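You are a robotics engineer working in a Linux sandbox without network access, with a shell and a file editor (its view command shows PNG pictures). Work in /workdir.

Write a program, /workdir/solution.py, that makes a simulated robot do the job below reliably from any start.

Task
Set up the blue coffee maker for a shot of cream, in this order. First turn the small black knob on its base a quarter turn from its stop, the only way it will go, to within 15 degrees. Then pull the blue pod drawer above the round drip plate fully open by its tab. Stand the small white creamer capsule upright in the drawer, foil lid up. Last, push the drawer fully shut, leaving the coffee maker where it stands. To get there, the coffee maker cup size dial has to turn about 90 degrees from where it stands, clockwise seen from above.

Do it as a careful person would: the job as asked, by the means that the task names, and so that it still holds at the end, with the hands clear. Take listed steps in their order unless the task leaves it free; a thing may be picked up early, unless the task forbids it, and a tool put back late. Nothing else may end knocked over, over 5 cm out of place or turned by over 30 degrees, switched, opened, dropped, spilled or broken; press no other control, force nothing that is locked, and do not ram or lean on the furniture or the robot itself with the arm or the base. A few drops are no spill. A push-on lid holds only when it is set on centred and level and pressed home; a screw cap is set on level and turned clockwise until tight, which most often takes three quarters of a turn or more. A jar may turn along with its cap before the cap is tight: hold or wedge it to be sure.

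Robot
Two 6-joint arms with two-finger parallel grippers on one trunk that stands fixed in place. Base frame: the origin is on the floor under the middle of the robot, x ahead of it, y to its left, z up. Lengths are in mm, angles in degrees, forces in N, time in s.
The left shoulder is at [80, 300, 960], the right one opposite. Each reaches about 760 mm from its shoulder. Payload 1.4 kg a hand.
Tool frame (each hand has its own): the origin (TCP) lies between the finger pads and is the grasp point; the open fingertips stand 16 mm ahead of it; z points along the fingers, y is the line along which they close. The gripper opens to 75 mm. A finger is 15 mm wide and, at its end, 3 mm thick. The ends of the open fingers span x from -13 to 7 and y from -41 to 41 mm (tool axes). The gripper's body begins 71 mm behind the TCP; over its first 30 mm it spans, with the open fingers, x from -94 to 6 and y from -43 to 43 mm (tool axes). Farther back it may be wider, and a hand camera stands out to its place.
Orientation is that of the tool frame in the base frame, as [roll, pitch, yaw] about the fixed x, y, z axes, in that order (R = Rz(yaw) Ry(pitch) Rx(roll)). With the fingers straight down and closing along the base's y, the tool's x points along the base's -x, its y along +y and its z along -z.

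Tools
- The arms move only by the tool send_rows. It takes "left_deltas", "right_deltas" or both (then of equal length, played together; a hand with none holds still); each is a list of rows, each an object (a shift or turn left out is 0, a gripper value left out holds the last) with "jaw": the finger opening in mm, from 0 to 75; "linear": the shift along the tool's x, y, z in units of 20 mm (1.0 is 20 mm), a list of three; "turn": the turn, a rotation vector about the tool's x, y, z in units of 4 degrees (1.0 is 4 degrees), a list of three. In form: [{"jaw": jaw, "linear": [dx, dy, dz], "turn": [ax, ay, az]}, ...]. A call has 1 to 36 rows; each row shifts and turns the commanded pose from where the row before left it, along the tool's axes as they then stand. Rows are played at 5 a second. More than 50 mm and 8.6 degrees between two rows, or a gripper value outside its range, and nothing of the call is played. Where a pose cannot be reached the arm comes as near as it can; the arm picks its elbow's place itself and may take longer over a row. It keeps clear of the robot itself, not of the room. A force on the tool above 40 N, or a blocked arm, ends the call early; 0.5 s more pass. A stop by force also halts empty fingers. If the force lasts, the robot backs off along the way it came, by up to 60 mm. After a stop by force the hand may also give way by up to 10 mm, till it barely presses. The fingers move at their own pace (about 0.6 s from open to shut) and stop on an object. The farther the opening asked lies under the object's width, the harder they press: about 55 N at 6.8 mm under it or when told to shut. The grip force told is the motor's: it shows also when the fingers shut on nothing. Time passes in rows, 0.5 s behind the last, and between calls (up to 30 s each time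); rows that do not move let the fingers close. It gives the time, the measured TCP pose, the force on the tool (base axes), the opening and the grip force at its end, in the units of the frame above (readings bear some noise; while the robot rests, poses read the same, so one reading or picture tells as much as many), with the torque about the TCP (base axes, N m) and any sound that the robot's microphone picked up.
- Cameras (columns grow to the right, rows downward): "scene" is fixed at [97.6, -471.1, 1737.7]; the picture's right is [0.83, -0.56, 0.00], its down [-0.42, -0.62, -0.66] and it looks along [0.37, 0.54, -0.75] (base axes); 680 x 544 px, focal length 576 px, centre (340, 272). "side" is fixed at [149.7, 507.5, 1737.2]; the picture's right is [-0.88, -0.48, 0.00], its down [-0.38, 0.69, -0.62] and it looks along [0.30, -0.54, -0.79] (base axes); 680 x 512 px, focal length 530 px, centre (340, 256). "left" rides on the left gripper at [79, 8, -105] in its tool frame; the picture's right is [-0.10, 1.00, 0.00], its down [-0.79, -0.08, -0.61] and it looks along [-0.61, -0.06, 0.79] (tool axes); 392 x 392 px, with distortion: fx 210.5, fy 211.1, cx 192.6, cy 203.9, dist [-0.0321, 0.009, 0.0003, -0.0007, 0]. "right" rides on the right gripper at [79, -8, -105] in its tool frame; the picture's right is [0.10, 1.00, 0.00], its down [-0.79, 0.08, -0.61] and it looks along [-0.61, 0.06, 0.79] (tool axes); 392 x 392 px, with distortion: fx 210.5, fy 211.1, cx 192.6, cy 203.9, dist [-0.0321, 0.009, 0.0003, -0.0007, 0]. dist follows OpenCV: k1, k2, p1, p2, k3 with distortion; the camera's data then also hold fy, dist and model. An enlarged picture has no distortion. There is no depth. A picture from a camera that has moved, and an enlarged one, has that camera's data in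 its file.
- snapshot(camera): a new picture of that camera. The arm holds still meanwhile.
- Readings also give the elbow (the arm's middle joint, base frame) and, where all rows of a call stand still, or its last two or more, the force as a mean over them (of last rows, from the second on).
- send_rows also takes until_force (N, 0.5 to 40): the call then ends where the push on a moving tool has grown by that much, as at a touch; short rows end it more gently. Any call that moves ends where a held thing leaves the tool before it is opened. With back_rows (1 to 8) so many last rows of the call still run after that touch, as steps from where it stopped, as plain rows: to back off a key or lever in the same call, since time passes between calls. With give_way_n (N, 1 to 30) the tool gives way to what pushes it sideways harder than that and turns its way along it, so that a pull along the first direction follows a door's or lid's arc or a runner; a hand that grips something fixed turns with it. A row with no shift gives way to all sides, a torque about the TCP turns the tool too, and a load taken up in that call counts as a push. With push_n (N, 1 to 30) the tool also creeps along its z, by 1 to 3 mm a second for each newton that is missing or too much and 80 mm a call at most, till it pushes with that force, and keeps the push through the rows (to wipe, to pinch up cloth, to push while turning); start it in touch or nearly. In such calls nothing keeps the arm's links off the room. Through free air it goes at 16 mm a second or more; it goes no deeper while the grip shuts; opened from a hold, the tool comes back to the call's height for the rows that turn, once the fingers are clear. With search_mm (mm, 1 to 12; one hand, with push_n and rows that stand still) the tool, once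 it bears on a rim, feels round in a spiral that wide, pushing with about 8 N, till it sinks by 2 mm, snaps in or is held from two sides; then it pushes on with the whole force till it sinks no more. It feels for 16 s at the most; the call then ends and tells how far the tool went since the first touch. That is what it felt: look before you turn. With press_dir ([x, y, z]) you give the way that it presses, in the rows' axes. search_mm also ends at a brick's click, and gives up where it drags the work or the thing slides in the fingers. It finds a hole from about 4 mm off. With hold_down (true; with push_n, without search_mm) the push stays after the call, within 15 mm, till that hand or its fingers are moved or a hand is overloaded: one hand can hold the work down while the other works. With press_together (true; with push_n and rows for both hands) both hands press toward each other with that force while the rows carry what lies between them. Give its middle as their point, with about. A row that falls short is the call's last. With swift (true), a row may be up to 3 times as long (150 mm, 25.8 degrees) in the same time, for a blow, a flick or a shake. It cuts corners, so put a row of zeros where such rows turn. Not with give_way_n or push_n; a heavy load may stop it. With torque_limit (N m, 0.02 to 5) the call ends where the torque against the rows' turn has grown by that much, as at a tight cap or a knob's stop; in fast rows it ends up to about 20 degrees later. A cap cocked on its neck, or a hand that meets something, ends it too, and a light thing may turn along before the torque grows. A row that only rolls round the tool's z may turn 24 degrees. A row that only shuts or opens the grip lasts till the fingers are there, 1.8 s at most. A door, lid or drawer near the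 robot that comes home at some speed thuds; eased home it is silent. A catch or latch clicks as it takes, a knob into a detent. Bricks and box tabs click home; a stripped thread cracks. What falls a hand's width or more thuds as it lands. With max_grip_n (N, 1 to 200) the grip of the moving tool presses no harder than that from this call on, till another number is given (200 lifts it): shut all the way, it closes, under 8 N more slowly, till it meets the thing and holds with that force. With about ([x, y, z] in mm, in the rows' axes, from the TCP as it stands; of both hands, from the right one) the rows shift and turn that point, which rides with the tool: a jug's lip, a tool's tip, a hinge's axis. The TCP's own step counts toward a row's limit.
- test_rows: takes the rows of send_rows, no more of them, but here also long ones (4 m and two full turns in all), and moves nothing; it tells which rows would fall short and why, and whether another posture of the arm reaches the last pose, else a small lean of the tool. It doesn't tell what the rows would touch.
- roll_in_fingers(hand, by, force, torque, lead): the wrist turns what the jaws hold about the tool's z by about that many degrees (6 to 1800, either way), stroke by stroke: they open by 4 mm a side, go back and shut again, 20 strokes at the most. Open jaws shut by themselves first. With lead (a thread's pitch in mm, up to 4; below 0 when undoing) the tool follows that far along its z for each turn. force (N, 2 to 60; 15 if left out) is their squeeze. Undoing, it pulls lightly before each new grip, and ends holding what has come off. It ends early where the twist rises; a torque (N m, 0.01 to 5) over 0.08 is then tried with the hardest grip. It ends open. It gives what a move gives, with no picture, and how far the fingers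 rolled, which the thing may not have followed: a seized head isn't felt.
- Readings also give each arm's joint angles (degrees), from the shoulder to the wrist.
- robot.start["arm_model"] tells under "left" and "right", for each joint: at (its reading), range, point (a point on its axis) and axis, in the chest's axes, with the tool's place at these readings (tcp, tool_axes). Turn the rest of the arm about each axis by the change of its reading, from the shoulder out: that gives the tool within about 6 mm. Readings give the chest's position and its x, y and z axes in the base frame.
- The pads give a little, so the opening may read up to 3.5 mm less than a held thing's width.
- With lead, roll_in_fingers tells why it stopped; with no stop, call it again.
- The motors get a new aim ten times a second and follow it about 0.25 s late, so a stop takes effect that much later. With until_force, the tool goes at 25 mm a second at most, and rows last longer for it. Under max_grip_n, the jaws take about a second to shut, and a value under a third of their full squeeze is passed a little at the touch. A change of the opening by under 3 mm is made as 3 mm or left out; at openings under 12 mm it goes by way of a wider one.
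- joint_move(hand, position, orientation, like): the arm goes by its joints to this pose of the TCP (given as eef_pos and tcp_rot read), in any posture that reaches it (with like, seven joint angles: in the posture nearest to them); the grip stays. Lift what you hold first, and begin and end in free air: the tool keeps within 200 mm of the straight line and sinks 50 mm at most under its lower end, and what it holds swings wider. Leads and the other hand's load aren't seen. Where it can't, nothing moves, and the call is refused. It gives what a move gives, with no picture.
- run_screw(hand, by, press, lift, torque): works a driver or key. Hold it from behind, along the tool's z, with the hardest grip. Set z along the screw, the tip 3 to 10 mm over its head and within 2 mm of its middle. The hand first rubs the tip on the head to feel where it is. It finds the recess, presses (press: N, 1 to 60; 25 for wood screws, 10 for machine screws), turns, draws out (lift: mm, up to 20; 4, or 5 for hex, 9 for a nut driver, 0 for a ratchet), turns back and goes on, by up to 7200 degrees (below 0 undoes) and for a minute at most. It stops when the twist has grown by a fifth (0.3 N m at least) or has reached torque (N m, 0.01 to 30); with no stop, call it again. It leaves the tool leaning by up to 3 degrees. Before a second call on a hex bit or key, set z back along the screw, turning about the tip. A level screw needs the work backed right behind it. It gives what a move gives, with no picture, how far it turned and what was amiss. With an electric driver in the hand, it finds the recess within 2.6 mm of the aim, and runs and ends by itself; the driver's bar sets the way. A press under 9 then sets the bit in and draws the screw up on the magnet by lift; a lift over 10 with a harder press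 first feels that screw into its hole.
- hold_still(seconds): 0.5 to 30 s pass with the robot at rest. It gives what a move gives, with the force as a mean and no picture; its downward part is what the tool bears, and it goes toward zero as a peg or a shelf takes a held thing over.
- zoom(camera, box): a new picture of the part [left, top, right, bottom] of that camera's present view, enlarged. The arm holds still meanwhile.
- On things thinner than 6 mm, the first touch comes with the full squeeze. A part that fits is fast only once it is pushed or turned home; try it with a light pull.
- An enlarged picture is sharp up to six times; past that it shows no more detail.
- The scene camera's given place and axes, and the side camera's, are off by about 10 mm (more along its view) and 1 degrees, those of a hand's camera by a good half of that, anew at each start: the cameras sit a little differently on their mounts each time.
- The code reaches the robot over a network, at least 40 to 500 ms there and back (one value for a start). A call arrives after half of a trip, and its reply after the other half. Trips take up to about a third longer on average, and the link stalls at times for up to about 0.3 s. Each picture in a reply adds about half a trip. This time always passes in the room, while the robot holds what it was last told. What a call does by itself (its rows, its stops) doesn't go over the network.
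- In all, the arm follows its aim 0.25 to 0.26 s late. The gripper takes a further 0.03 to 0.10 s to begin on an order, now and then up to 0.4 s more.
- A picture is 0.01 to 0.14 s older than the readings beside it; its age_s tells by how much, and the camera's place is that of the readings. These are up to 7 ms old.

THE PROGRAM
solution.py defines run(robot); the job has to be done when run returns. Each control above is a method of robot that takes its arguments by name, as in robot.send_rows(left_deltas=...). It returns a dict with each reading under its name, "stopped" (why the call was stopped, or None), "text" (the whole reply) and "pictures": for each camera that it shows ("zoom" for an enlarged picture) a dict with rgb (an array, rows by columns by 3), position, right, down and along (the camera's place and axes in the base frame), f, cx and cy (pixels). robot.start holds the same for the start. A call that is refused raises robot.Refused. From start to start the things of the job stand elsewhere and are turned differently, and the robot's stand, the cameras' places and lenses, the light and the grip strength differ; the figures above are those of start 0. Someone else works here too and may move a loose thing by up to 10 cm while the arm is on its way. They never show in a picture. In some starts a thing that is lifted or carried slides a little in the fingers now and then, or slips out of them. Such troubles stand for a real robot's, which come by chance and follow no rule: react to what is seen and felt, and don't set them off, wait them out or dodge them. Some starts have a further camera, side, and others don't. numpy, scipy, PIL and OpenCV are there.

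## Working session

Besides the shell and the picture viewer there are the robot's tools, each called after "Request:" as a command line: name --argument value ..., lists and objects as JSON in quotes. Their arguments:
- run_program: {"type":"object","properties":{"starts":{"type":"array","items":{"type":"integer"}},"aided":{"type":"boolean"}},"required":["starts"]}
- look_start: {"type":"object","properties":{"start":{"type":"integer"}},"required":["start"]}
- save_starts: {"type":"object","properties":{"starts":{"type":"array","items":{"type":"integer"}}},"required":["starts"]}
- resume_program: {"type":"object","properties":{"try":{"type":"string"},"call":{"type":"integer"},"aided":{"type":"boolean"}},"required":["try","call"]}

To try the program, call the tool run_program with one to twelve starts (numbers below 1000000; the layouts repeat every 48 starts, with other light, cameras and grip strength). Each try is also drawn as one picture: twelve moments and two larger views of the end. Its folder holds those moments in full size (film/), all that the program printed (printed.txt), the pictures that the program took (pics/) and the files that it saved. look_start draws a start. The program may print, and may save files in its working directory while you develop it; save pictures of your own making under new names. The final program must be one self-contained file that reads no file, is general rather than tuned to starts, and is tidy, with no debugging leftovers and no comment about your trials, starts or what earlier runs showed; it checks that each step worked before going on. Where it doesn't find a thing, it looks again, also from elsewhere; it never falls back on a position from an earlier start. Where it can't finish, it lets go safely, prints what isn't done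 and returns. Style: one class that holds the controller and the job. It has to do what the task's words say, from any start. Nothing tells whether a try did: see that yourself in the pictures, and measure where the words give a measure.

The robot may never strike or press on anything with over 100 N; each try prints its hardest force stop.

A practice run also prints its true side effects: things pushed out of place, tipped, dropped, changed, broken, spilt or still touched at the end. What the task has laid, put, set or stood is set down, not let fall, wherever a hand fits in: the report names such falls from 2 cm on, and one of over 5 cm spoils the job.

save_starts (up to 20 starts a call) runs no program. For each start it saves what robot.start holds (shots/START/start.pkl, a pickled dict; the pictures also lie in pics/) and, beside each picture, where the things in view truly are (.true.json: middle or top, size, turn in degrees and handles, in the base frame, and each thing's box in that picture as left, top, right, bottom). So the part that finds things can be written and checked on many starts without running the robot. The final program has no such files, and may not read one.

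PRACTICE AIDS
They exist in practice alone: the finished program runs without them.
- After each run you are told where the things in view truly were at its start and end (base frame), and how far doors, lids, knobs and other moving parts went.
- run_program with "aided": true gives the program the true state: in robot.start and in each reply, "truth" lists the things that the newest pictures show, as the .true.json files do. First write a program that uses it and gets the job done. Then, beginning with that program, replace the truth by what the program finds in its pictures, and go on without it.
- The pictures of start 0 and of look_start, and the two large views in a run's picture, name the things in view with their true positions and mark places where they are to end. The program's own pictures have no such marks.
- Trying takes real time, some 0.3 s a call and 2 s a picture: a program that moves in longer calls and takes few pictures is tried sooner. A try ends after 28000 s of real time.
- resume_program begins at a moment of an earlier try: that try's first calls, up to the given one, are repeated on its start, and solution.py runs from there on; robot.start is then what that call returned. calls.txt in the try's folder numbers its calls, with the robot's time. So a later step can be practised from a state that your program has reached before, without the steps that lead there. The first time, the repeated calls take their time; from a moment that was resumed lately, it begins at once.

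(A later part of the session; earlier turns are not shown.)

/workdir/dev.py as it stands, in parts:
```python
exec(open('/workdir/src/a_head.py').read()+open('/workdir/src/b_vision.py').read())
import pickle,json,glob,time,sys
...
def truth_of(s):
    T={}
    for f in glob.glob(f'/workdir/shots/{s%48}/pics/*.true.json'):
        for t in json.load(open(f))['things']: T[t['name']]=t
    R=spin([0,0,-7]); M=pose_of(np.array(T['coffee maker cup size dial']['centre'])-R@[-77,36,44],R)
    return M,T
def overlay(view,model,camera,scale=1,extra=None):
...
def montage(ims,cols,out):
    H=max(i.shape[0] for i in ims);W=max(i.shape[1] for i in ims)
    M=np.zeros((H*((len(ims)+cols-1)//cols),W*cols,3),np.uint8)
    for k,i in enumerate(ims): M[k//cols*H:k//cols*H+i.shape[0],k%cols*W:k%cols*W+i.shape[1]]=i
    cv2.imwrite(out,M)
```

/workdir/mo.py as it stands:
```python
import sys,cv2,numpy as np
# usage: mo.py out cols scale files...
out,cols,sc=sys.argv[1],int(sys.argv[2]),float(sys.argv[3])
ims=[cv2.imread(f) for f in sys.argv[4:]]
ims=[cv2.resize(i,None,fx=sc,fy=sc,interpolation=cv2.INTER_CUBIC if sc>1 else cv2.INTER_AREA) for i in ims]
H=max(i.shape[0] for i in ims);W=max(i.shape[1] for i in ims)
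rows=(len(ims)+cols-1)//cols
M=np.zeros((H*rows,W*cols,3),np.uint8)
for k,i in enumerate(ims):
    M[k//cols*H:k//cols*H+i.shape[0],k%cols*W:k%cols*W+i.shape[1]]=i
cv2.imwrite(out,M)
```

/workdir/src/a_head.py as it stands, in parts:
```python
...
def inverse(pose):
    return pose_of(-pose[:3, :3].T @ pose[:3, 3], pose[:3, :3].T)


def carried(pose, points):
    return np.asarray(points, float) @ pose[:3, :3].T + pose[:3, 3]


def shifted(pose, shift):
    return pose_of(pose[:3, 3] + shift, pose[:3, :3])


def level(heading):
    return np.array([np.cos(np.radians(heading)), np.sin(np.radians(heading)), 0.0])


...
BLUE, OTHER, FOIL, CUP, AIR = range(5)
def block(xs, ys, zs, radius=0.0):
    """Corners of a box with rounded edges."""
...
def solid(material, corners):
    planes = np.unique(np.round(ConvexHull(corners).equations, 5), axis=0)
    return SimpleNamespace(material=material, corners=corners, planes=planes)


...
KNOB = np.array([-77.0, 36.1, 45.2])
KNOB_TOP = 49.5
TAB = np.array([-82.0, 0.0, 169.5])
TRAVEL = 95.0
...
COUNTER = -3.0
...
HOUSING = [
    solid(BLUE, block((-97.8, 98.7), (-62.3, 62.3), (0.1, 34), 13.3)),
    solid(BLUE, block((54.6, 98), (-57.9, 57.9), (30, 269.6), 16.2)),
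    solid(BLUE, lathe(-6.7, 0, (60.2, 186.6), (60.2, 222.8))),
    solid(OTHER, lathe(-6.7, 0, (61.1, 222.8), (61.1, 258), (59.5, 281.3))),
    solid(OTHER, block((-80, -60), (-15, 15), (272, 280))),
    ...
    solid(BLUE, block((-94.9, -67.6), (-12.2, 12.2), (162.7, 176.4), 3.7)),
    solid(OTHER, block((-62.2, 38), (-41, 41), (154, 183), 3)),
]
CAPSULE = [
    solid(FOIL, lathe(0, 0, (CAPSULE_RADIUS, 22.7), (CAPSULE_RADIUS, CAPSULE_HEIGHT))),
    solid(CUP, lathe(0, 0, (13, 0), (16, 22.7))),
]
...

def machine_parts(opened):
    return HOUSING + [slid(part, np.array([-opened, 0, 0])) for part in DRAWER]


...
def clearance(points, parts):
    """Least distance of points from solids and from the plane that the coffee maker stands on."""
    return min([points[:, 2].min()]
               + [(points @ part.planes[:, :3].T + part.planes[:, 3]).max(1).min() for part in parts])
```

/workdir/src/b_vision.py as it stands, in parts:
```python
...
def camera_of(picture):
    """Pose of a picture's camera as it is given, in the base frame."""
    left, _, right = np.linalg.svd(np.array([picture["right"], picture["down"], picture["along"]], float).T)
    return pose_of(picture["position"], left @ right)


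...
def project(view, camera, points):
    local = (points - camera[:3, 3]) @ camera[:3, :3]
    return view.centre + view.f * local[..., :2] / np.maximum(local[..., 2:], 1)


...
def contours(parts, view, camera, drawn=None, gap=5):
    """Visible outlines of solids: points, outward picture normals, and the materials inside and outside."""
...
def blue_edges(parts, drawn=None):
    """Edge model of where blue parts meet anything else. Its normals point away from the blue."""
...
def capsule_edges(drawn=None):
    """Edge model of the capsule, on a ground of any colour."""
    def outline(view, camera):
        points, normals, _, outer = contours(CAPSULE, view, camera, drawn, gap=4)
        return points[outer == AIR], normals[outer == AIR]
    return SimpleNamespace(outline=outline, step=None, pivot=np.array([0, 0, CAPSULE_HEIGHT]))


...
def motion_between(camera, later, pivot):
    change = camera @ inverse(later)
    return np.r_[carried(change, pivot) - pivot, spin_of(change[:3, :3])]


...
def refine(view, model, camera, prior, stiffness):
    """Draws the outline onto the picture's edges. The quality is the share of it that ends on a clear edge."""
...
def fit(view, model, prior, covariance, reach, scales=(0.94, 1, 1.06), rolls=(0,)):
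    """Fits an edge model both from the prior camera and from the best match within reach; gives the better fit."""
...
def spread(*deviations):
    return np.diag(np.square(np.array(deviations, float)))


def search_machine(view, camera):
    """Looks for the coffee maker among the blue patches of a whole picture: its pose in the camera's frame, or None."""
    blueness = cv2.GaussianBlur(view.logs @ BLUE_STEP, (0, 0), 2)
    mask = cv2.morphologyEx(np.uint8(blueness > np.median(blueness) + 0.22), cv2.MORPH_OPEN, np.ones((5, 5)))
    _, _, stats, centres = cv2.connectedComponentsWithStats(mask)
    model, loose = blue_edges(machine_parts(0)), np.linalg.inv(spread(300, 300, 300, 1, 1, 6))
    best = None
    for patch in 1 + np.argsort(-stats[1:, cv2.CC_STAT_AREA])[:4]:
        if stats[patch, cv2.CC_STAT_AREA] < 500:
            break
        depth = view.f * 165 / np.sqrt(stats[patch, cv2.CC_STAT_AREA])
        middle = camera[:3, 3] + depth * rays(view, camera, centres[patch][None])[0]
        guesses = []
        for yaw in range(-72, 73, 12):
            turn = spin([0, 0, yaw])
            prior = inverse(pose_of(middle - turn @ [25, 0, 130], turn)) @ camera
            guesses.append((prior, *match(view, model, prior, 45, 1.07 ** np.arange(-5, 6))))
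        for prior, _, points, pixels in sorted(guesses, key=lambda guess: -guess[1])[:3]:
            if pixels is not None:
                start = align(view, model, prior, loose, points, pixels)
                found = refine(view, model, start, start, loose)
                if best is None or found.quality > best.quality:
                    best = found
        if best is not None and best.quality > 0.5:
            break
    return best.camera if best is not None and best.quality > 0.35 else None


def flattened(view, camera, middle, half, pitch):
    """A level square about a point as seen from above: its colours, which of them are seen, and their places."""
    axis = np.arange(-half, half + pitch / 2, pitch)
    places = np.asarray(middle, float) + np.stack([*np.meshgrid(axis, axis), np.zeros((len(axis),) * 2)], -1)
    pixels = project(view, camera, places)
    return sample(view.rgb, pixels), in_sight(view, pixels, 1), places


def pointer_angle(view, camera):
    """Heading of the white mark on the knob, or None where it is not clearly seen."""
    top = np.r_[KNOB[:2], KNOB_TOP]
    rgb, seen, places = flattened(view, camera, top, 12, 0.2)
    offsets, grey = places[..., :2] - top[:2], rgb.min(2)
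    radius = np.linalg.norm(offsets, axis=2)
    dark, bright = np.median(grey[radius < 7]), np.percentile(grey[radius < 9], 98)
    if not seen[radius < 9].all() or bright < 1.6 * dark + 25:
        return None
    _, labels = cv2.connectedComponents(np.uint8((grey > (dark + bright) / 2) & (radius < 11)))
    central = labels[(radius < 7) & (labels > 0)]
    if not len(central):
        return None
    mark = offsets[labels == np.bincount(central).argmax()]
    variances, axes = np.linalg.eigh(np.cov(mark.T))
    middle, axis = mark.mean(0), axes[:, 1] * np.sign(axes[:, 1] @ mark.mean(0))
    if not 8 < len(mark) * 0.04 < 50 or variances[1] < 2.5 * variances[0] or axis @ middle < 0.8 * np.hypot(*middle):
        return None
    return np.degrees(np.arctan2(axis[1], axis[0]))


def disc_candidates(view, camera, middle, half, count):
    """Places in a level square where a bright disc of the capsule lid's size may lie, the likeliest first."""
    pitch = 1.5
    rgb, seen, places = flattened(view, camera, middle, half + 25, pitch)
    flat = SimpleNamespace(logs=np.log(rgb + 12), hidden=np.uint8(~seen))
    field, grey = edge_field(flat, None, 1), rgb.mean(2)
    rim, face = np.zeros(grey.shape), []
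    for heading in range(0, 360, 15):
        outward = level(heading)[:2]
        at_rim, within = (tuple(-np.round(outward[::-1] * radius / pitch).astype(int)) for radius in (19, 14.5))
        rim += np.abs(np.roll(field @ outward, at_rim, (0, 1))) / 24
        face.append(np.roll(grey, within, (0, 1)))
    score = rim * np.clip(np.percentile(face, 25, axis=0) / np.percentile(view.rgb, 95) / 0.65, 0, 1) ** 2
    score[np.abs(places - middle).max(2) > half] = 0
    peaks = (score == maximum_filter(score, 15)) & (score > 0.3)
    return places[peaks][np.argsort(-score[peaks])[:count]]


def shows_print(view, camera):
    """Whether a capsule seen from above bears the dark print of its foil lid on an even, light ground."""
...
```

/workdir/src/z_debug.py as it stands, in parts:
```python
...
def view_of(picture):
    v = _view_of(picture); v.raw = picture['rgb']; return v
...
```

View /workdir/runs/007_start0/film.png

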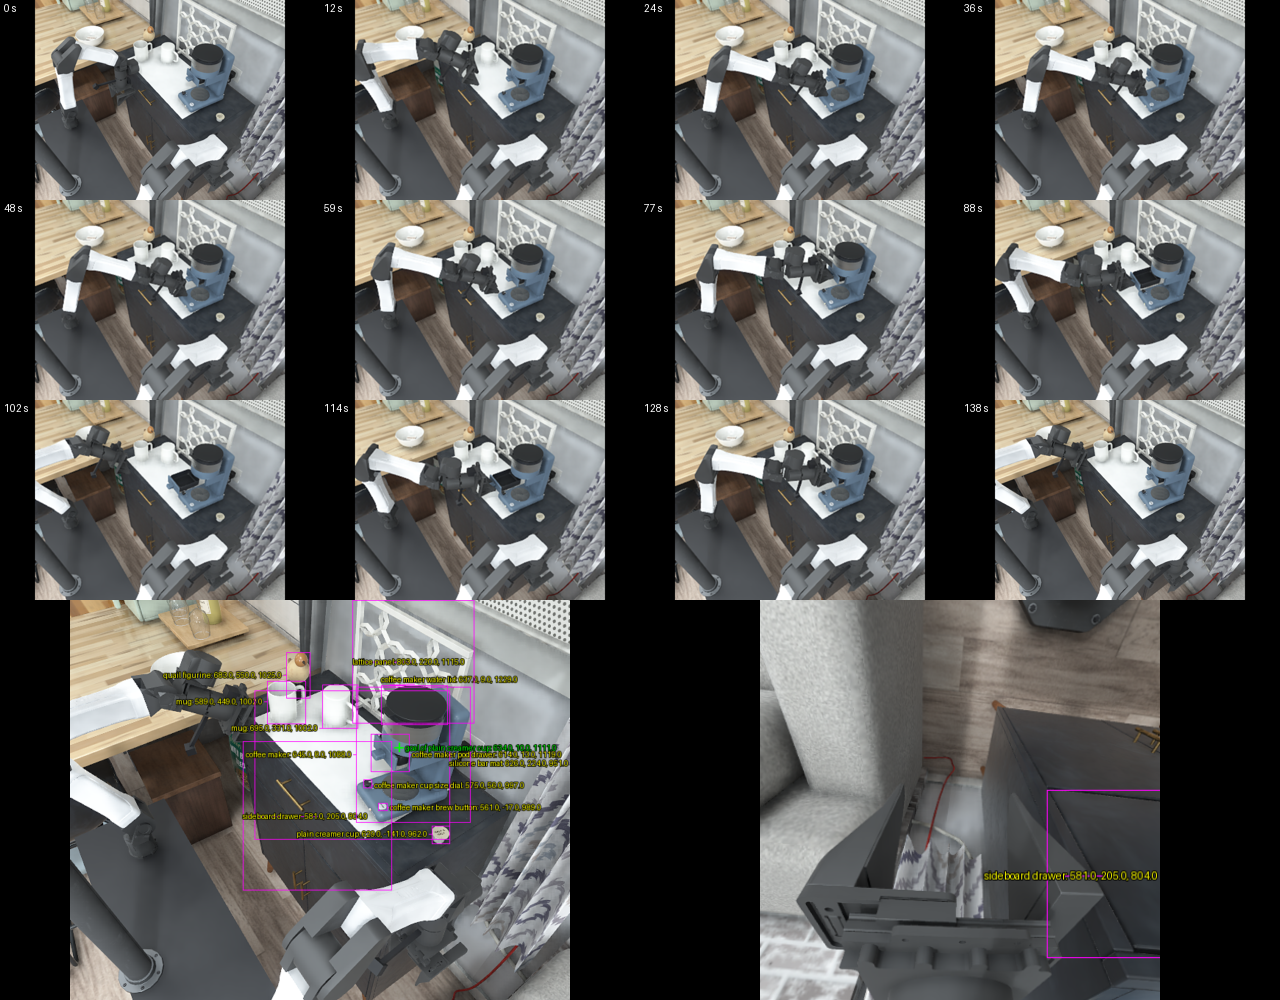

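```bash
cd /workdir && python3 mo.py pics/m.png 4 1 runs/007_start0/fit0{07,14,17,18,19,22,24,26}.jpg; ls runs/007_start0/pics | grep png | tail -22; sed -n 40,44p runs/007_start0/calls.txt | cut -c1-400; grep -il "click\|thud" runs/007_start0/*.txt
```

```text
025_zoom.png
035_zoom.png
038_zoom.png
046_zoom.png
055_zoom.png
056_zoom.png
059_zoom.png
062_zoom.png
066_zoom.png
069_zoom.png
088_zoom.png
091_zoom.png
093_zoom.png
096_zoom.png
097_zoom.png
098_zoom.png
099_zoom.png
102_zoom.png
105_zoom.png
108_zoom.png
112_zoom.png
130_zoom.png
40 54.1 s send_rows
41 55.7 s send_rows
42 57.7 s send_rows
43 59.5 s send_rows
44 62.1 s send_rows
```

View /workdir/pics/m.png

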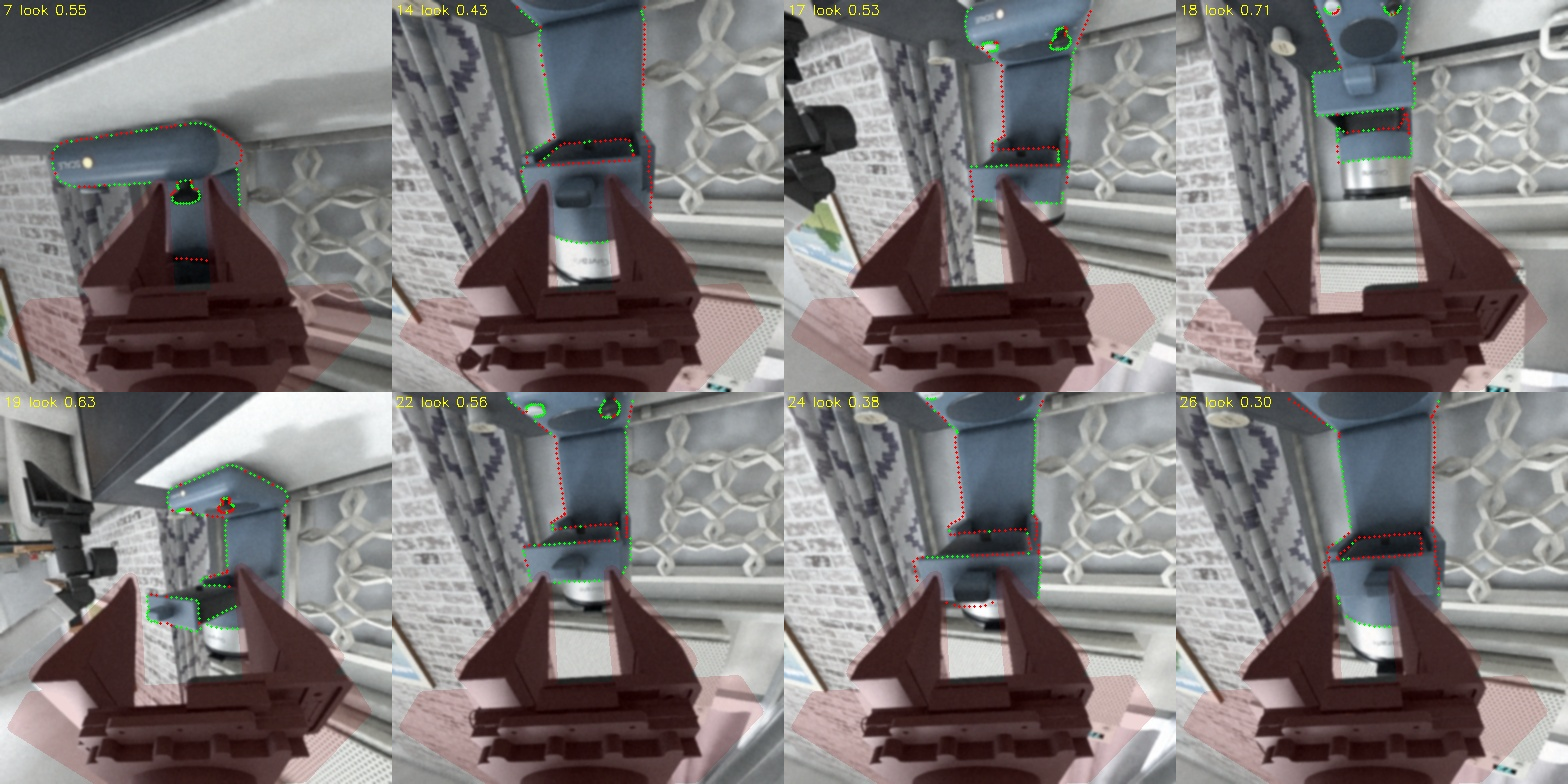

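```bash
cd /workdir && ls runs/007_start0/pics | grep png | head -14; python3 mo.py pics/m.png 3 0.9 runs/007_start0/pics/0{97,99,09,10,55,56}_zoom.png
```

```text
000_left.png
000_right.png
000_scene.png
000_side.png
001_zoom.png
002_zoom.png
007_zoom.png
008_zoom.png
010_zoom.png
011_zoom.png
012_zoom.png
015_zoom.png
018_zoom.png
022_zoom.png[ WARN:0@0.033] global loadsave.cpp:275 findDecoder imread_('runs/007_start0/pics/009_zoom.png'): can't open/read file: check file path/integrity
Traceback (most recent call last):
  File "/workdir/mo.py", line 5, in <module>
    ims=[cv2.resize(i,None,fx=sc,fy=sc,interpolation=cv2.INTER_CUBIC if sc>1 else cv2.INTER_AREA) for i in ims]
         ~~~~~~~~~~^^^^^^^^^^^^^^^^^^^^^^^^^^^^^^^^^^^^^^^^^^^^^^^^^^^^^^^^^^^^^^^^^^^^^^^^^^^^^^
cv2.error: OpenCV(4.12.0) /io/opencv/modules/imgproc/src/resize.cpp:4208: error: (-215:Assertion failed) !ssize.empty() in function 'resize'
```

View /workdir/pics/m.png

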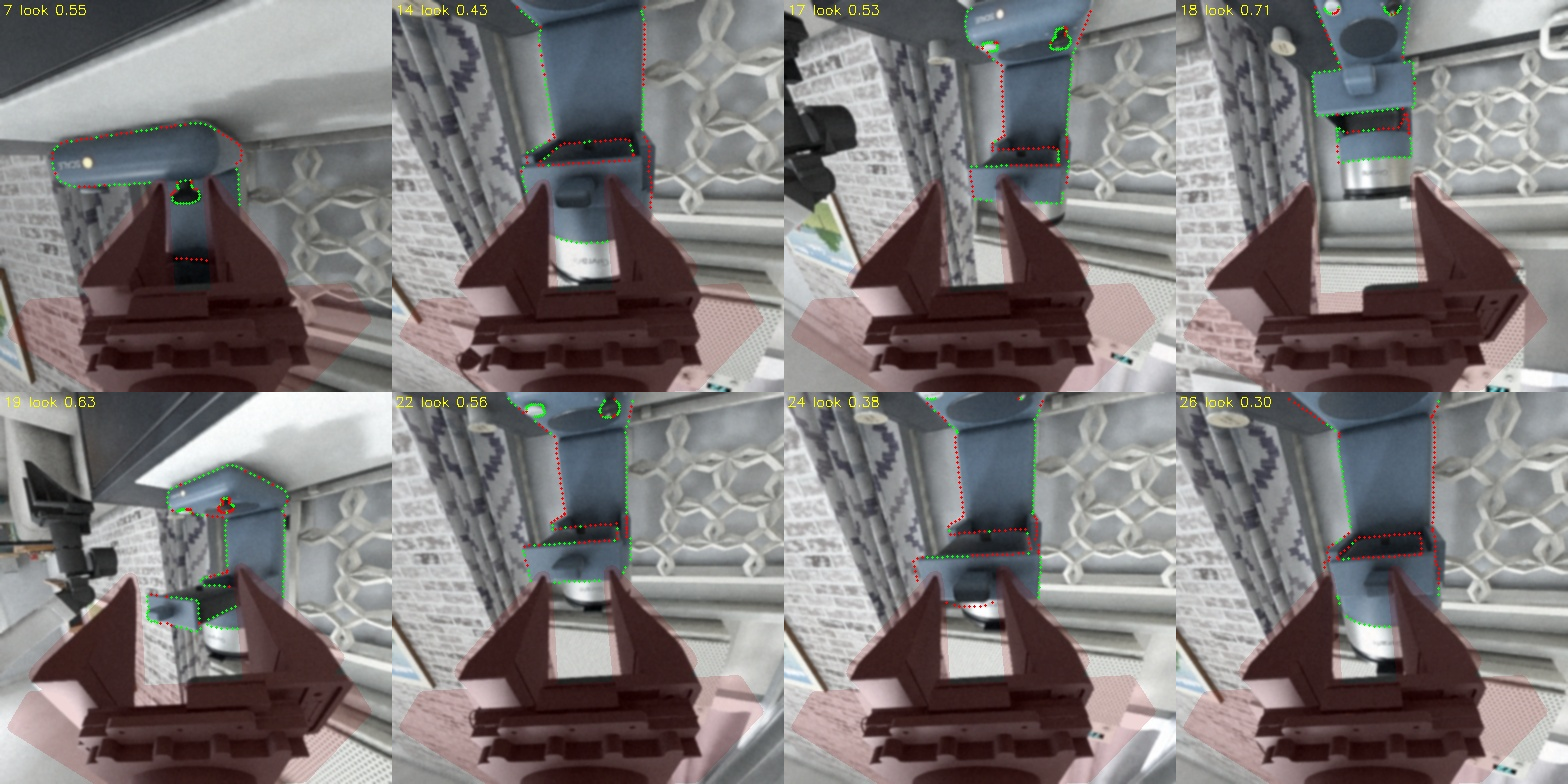

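```bash
cd /workdir && python3 mo.py pics/m.png 3 0.8 runs/007_start0/pics/0{97,11,55,99,12,56}_zoom.png
```

```text
(no output)
```

View /workdir/pics/m.png

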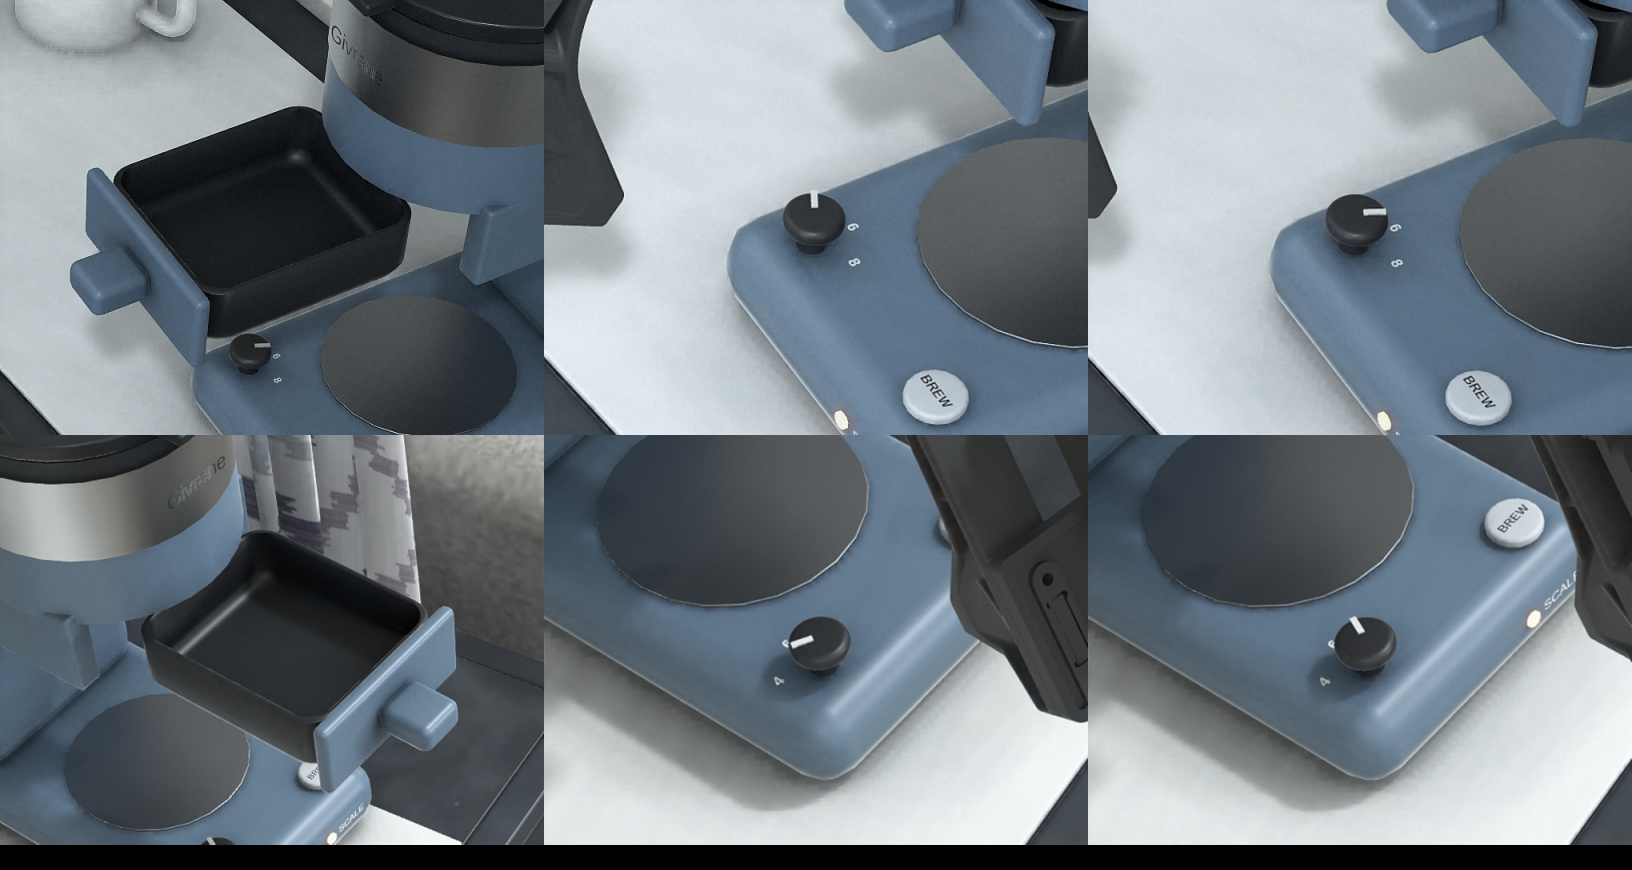

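```bash
cd /workdir && cat > t14.py <<'EOF'
exec(open('dev.py').read())
F={f['n']:f for f in pickle.load(open('runs/007_start0/fits.pkl','rb'))}
def pic(n):
    j=json.load(open(f'runs/007_start0/pics/{n:03d}_zoom.json')); j['rgb']=cv2.imread(f'runs/007_start0/pics/{n:03d}_zoom.png')[...,::-1]; return j
def rr(x0,x1,y,r,z):
    P=[]
    for cx,cy,a0 in((x1-r,y-r,0),(x0+r,y-r,90),(x0+r,-y+r,180),(x1-r,-y+r,270)):
        for a in np.linspace(a0,a0+90,8): P.append([cx,cy,z]+r*level(a))
    return np.array(P)-[95,0,0]
ims=[]
x0,x1,y,r,z0,z1=[float(a) for a in sys.argv[1:7]]
for n,f in((97,20),(99,21)):
    p=pic(n); v=view_of(p); cam=F[f]['camera']; im=(255*(p['rgb'][...,::-1]/255.)**0.6).astype(np.uint8); im=cv2.resize(im,None,fx=1.3,fy=1.3)
    for P,c in((rr(x0,x1,y,r,z1),(0,255,0)),(rr(x0,x1,y,r,z0),(0,0,255))):
        cv2.polylines(im,[np.int32((project(v,cam,P)+.5)*1.3)],True,c,1)
    p_,n_,_,_=contours(machine_parts(95),v,cam)
    for q in project(v,cam,p_): cv2.circle(im,tuple(np.int32((q+.5)*1.3).tolist()),1,(0,255,255),-1)
    ims.append(im)
montage(ims,2,'pics/m.png')
EOF
python3 t14.py -62.2 40 42 10 154 185
```

```text
(no output)
```

View /workdir/pics/m.png

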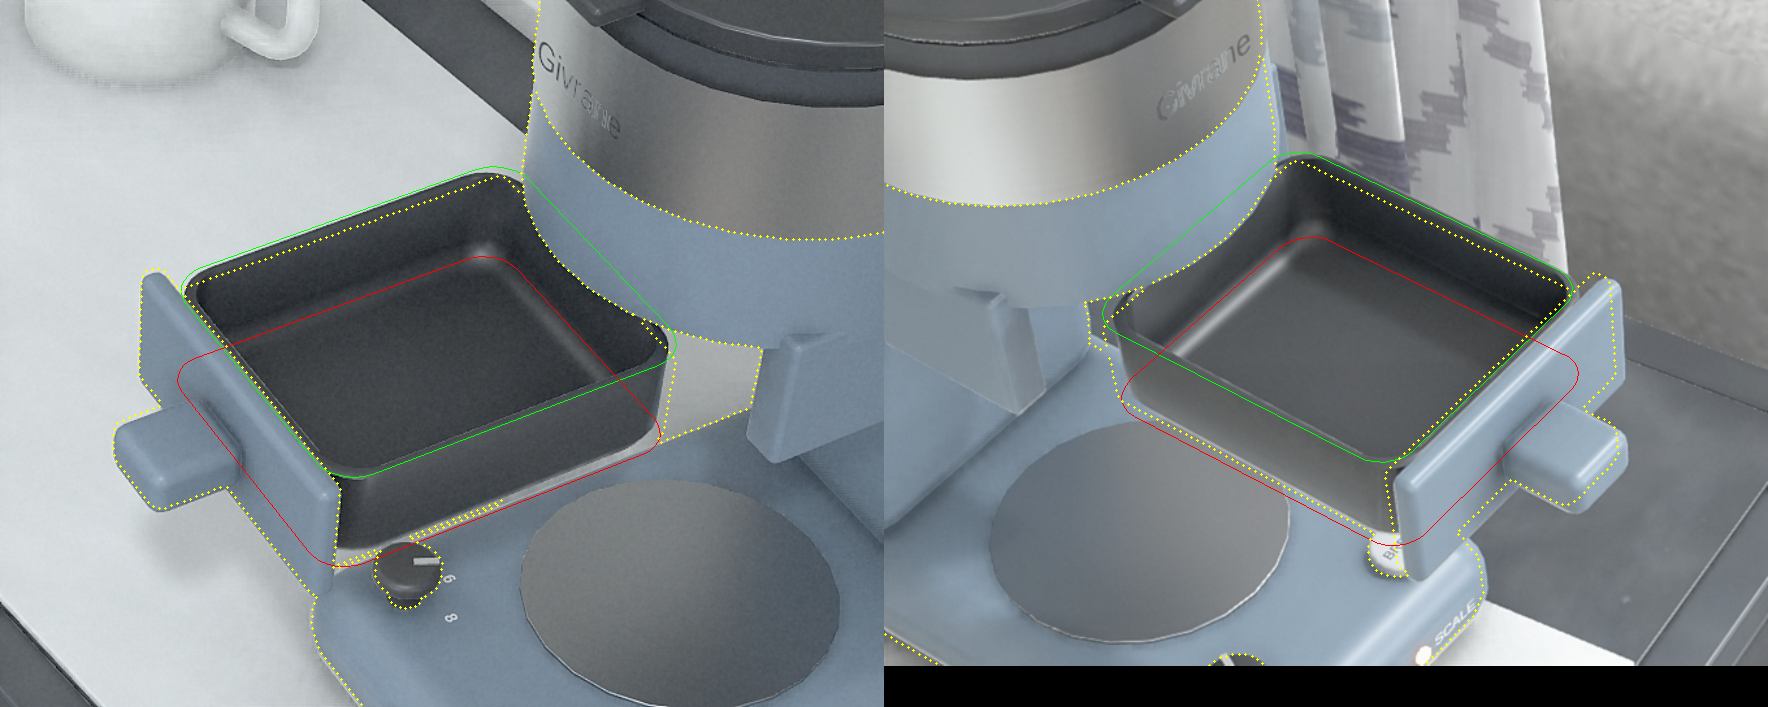

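```bash
cd /workdir && python3 - <<'EOF'
s=open('src/a_head.py').read()
s=s.replace("solid(OTHER, block((-62.2, 38), (-41, 41), (154, 183), 3)),","solid(OTHER, np.minimum(block((-62.2, 38), (-41.5, 41.5), (154.5, 195), 7), [np.inf, np.inf, 185])),")
s=s.replace('''    """Least distance of points from solids and from the plane that the coffee maker stands on."""
    return min([points[:, 2].min()]''','''    """Least distance of points from solids and from the counter."""
    return min([points[:, 2].min() - COUNTER]''')
s=s.replace('''def machine_parts(opened):''','''CAPSULE_POINTS = np.vstack([part.corners for part in CAPSULE])
FIXED_PARTS = range(len(HOUSING))
DRAWER_FRONT = [len(HOUSING), len(HOUSING) + 1]


def machine_parts(opened):''').replace("float)\n\n\nCAPSULE_POINTS","float)\n\nCAPSULE_POINTS")
open('src/a_head.py','w').write(s)
s=open('src/b_vision.py').read()
s=s.replace('''"""Looks for the coffee maker among the blue patches of a whole picture: its pose in the camera's frame, or None."""''','''"""Looks for the coffee maker among the blue patches of a whole picture: the camera in its frame, or None."""''')
a=s.index('def pointer_angle'); b=s.index('def disc_candidates')
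s=s[:a]+'''def pointer_angle(view, camera):
    """Heading of the white mark on the knob, or None where it is not clearly seen."""
    top = np.r_[KNOB[:2], KNOB_TOP]
    rgb, seen, places = flattened(view, camera, top, 16, 0.2)
    offsets, grey = places[..., :2] - top[:2], rgb.min(2)
    radius = np.linalg.norm(offsets, axis=2)
    thin = cv2.morphologyEx(grey, cv2.MORPH_TOPHAT, cv2.getStructuringElement(cv2.MORPH_ELLIPSE, (25, 25)))
    bright = np.percentile(thin[radius < 8], 97)
    if not seen[radius < 9].all() or bright < 0.6 * np.median(grey[radius < 7]) + 20:
        return None
    _, labels = cv2.connectedComponents(np.uint8((thin > bright / 2) & (radius < 9.5)))
    central = labels[(radius < 7) & (labels > 0)]
    if not len(central):
        return None
    mark = offsets[labels == np.bincount(central).argmax()]
    if not 6 < len(mark) * 0.04 < 35:
        return None
    variances, axes = np.linalg.eigh(np.cov(mark.T))
    middle, axis = mark.mean(0), axes[:, 1] * np.sign(axes[:, 1] @ mark.mean(0))
    if variances[1] < 2.5 * variances[0] or axis @ middle < 0.8 * np.hypot(*middle):
        return None
    return np.degrees(np.arctan2(axis[1], axis[0]))


def drawer_opening(view, camera):
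    """How far the drawer's front stands out, or None where it is not clearly seen."""
    stiffness, best = np.linalg.inv(spread(8, 1.5, 1.5, 0.3, 0.3, 0.3)), (0, 0, None)
    for opened in np.linspace(0, TRAVEL, 13):
        model = blue_edges(machine_parts(opened), DRAWER_FRONT)
        found = refine(view, model, camera, camera, stiffness)
        if found.quality * found.count > best[0] * best[1]:
            best = found.quality, found.count, opened - motion_between(camera, found.camera, TAB - [opened, 0, 0])[0]
    return best[2] if best[0] > 0.45 else None


'''+s[b:]
open('src/b_vision.py','w').write(s)
EOF
cat > t15.py <<'EOF'
exec(open('dev.py').read())
F={f['n']:f for f in pickle.load(open('runs/007_start0/fits.pkl','rb'))}
def pic(n):
    j=json.load(open(f'runs/007_start0/pics/{n:03d}_zoom.json')); j['rgb']=cv2.imread(f'runs/007_start0/pics/{n:03d}_zoom.png')[...,::-1]; return j
def vw(f):
    v=view_of(dict(rgb=f['rgb'],f=f['f'],cx=f['centre'][0],cy=f['centre'][1])); v.hidden=np.unpackbits(f['hidden'])[:v.hidden.size].reshape(v.hidden.shape); return v
for n,f in((11,1),(12,2),(55,1),(56,2)): print(pointer_angle(view_of(pic(n)),F[f]['camera']))
for f in (1,2,20,21,5,13,17,19,22,26):
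    t0=time.time(); print(f,drawer_opening(vw(F[f]),F[f]['camera']),'%.1fs'%(time.time()-t0))
ims=[]
for s in (0,1,4,26,39):
    st=pickle.load(open(f'shots/{s}/start.pkl','rb')); M,T=truth_of(s); cup=carried(inverse(M),T['plain creamer cup']['centre'])
    L=pickle.load(open(f'runs/005_start{s}/log.pkl','rb'))
    for c in('scene','side'):
        Z={t:view_of(r['pictures']['zoom']) for t,cc,r in L if cc==c}
        if s==0 and c=='scene': print(list(Z))
        cam=search_machine(view_of(st['pictures'][c]),camera_of(st['pictures'][c]))
        ks=list(Z); g=fit(Z[ks[0]],blue_edges(machine_parts(0),FIXED_PARTS),cam,spread(12,12,8,.7,.7,3),30,(0.98,1,1.02)); cam=g.camera
        lid=disc_candidates(view_of(st['pictures'][c]),cam,np.array([-20,-60,21.]),300,5)[0]; foot=lid-[0,0,24]
        v=Z[ks[2]]; m=capsule_edges([0]); f=fit(v,m,shifted(cam,-foot),spread(6,6,.5,.2,.2,.2),30,(0.96,1,1.04))
        print(s,c,'q%.2f'%g.quality,'dial',pointer_angle(Z[ks[3]],cam),'drawer',drawer_opening(Z[ks[0]],cam),'cup q%.2f'%f.quality,f.count,(cam@inverse(f.camera))[:3,3]-cup,shows_print(v,f.camera))
        ims.append(overlay(v,capsule_edges(),f.camera)[::2,::2])
montage(ims,5,'pics/m.png')
EOF
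python3 t15.py
```

```text
60.422821037650166
61.036046510945994
-25.495424427759307
-25.567212249151847
1 0.030326405244958998 0.3s
2 None 0.3s
20 95.36531802723547 0.3s
21 97.89170817247404 0.3s
5 None 0.1s
13 None 0.3s
17 96.9874907002656 0.3s
19 93.0552077581774 0.2s
22 95.40218005384034 0.3s
26 None 0.3s
['whole', 'front', 'cup', 'dial']
0 scene q0.72 dial 59.897195238566894 drawer 0.014715823374838344 cup q0.97 72 [  1.   -0.7 -11.9] True
0 side q0.62 dial 60.191254666261074 drawer 1.0012705376343973 cup q0.82 49 [  2.4  -5.8 -12. ] True
1 scene q0.66 dial 61.706794596423606 drawer 0.06736481368802583 cup q0.97 58 [  0.   -1.5 -12. ] True
1 side q0.73 dial 59.82512931691769 drawer -0.046988141537643635 cup q0.98 60 [  0.   -0.8 -12. ] True
4 scene q0.60 dial 61.88155830208468 drawer -0.4474556356452597 cup q0.99 47 [ -0.8  -0.7 -12. ] True
4 side q0.73 dial 61.08617981282698 drawer 0.16579734471557117 cup q0.94 95 [ -0.8  -0.7 -11.9] True
26 scene q0.69 dial 59.89264519558609 drawer 0.09922079013271912 cup q0.95 91 [ -0.9  -0.4 -11.9] True
26 side q0.65 dial 61.1591169410339 drawer -0.1520260216513849 cup q0.94 51 [  0.7  -1.1 -12. ] True
39 scene q0.60 dial 60.76559059592303 drawer 0.08110889054898962 cup q0.96 82 [ -0.6  -1.7 -12. ] True
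39 side q0.74 dial 60.54574891422007 drawer -0.034029386386284166 cup q0.93 56 [  0.1  -1.1 -12. ] True
```

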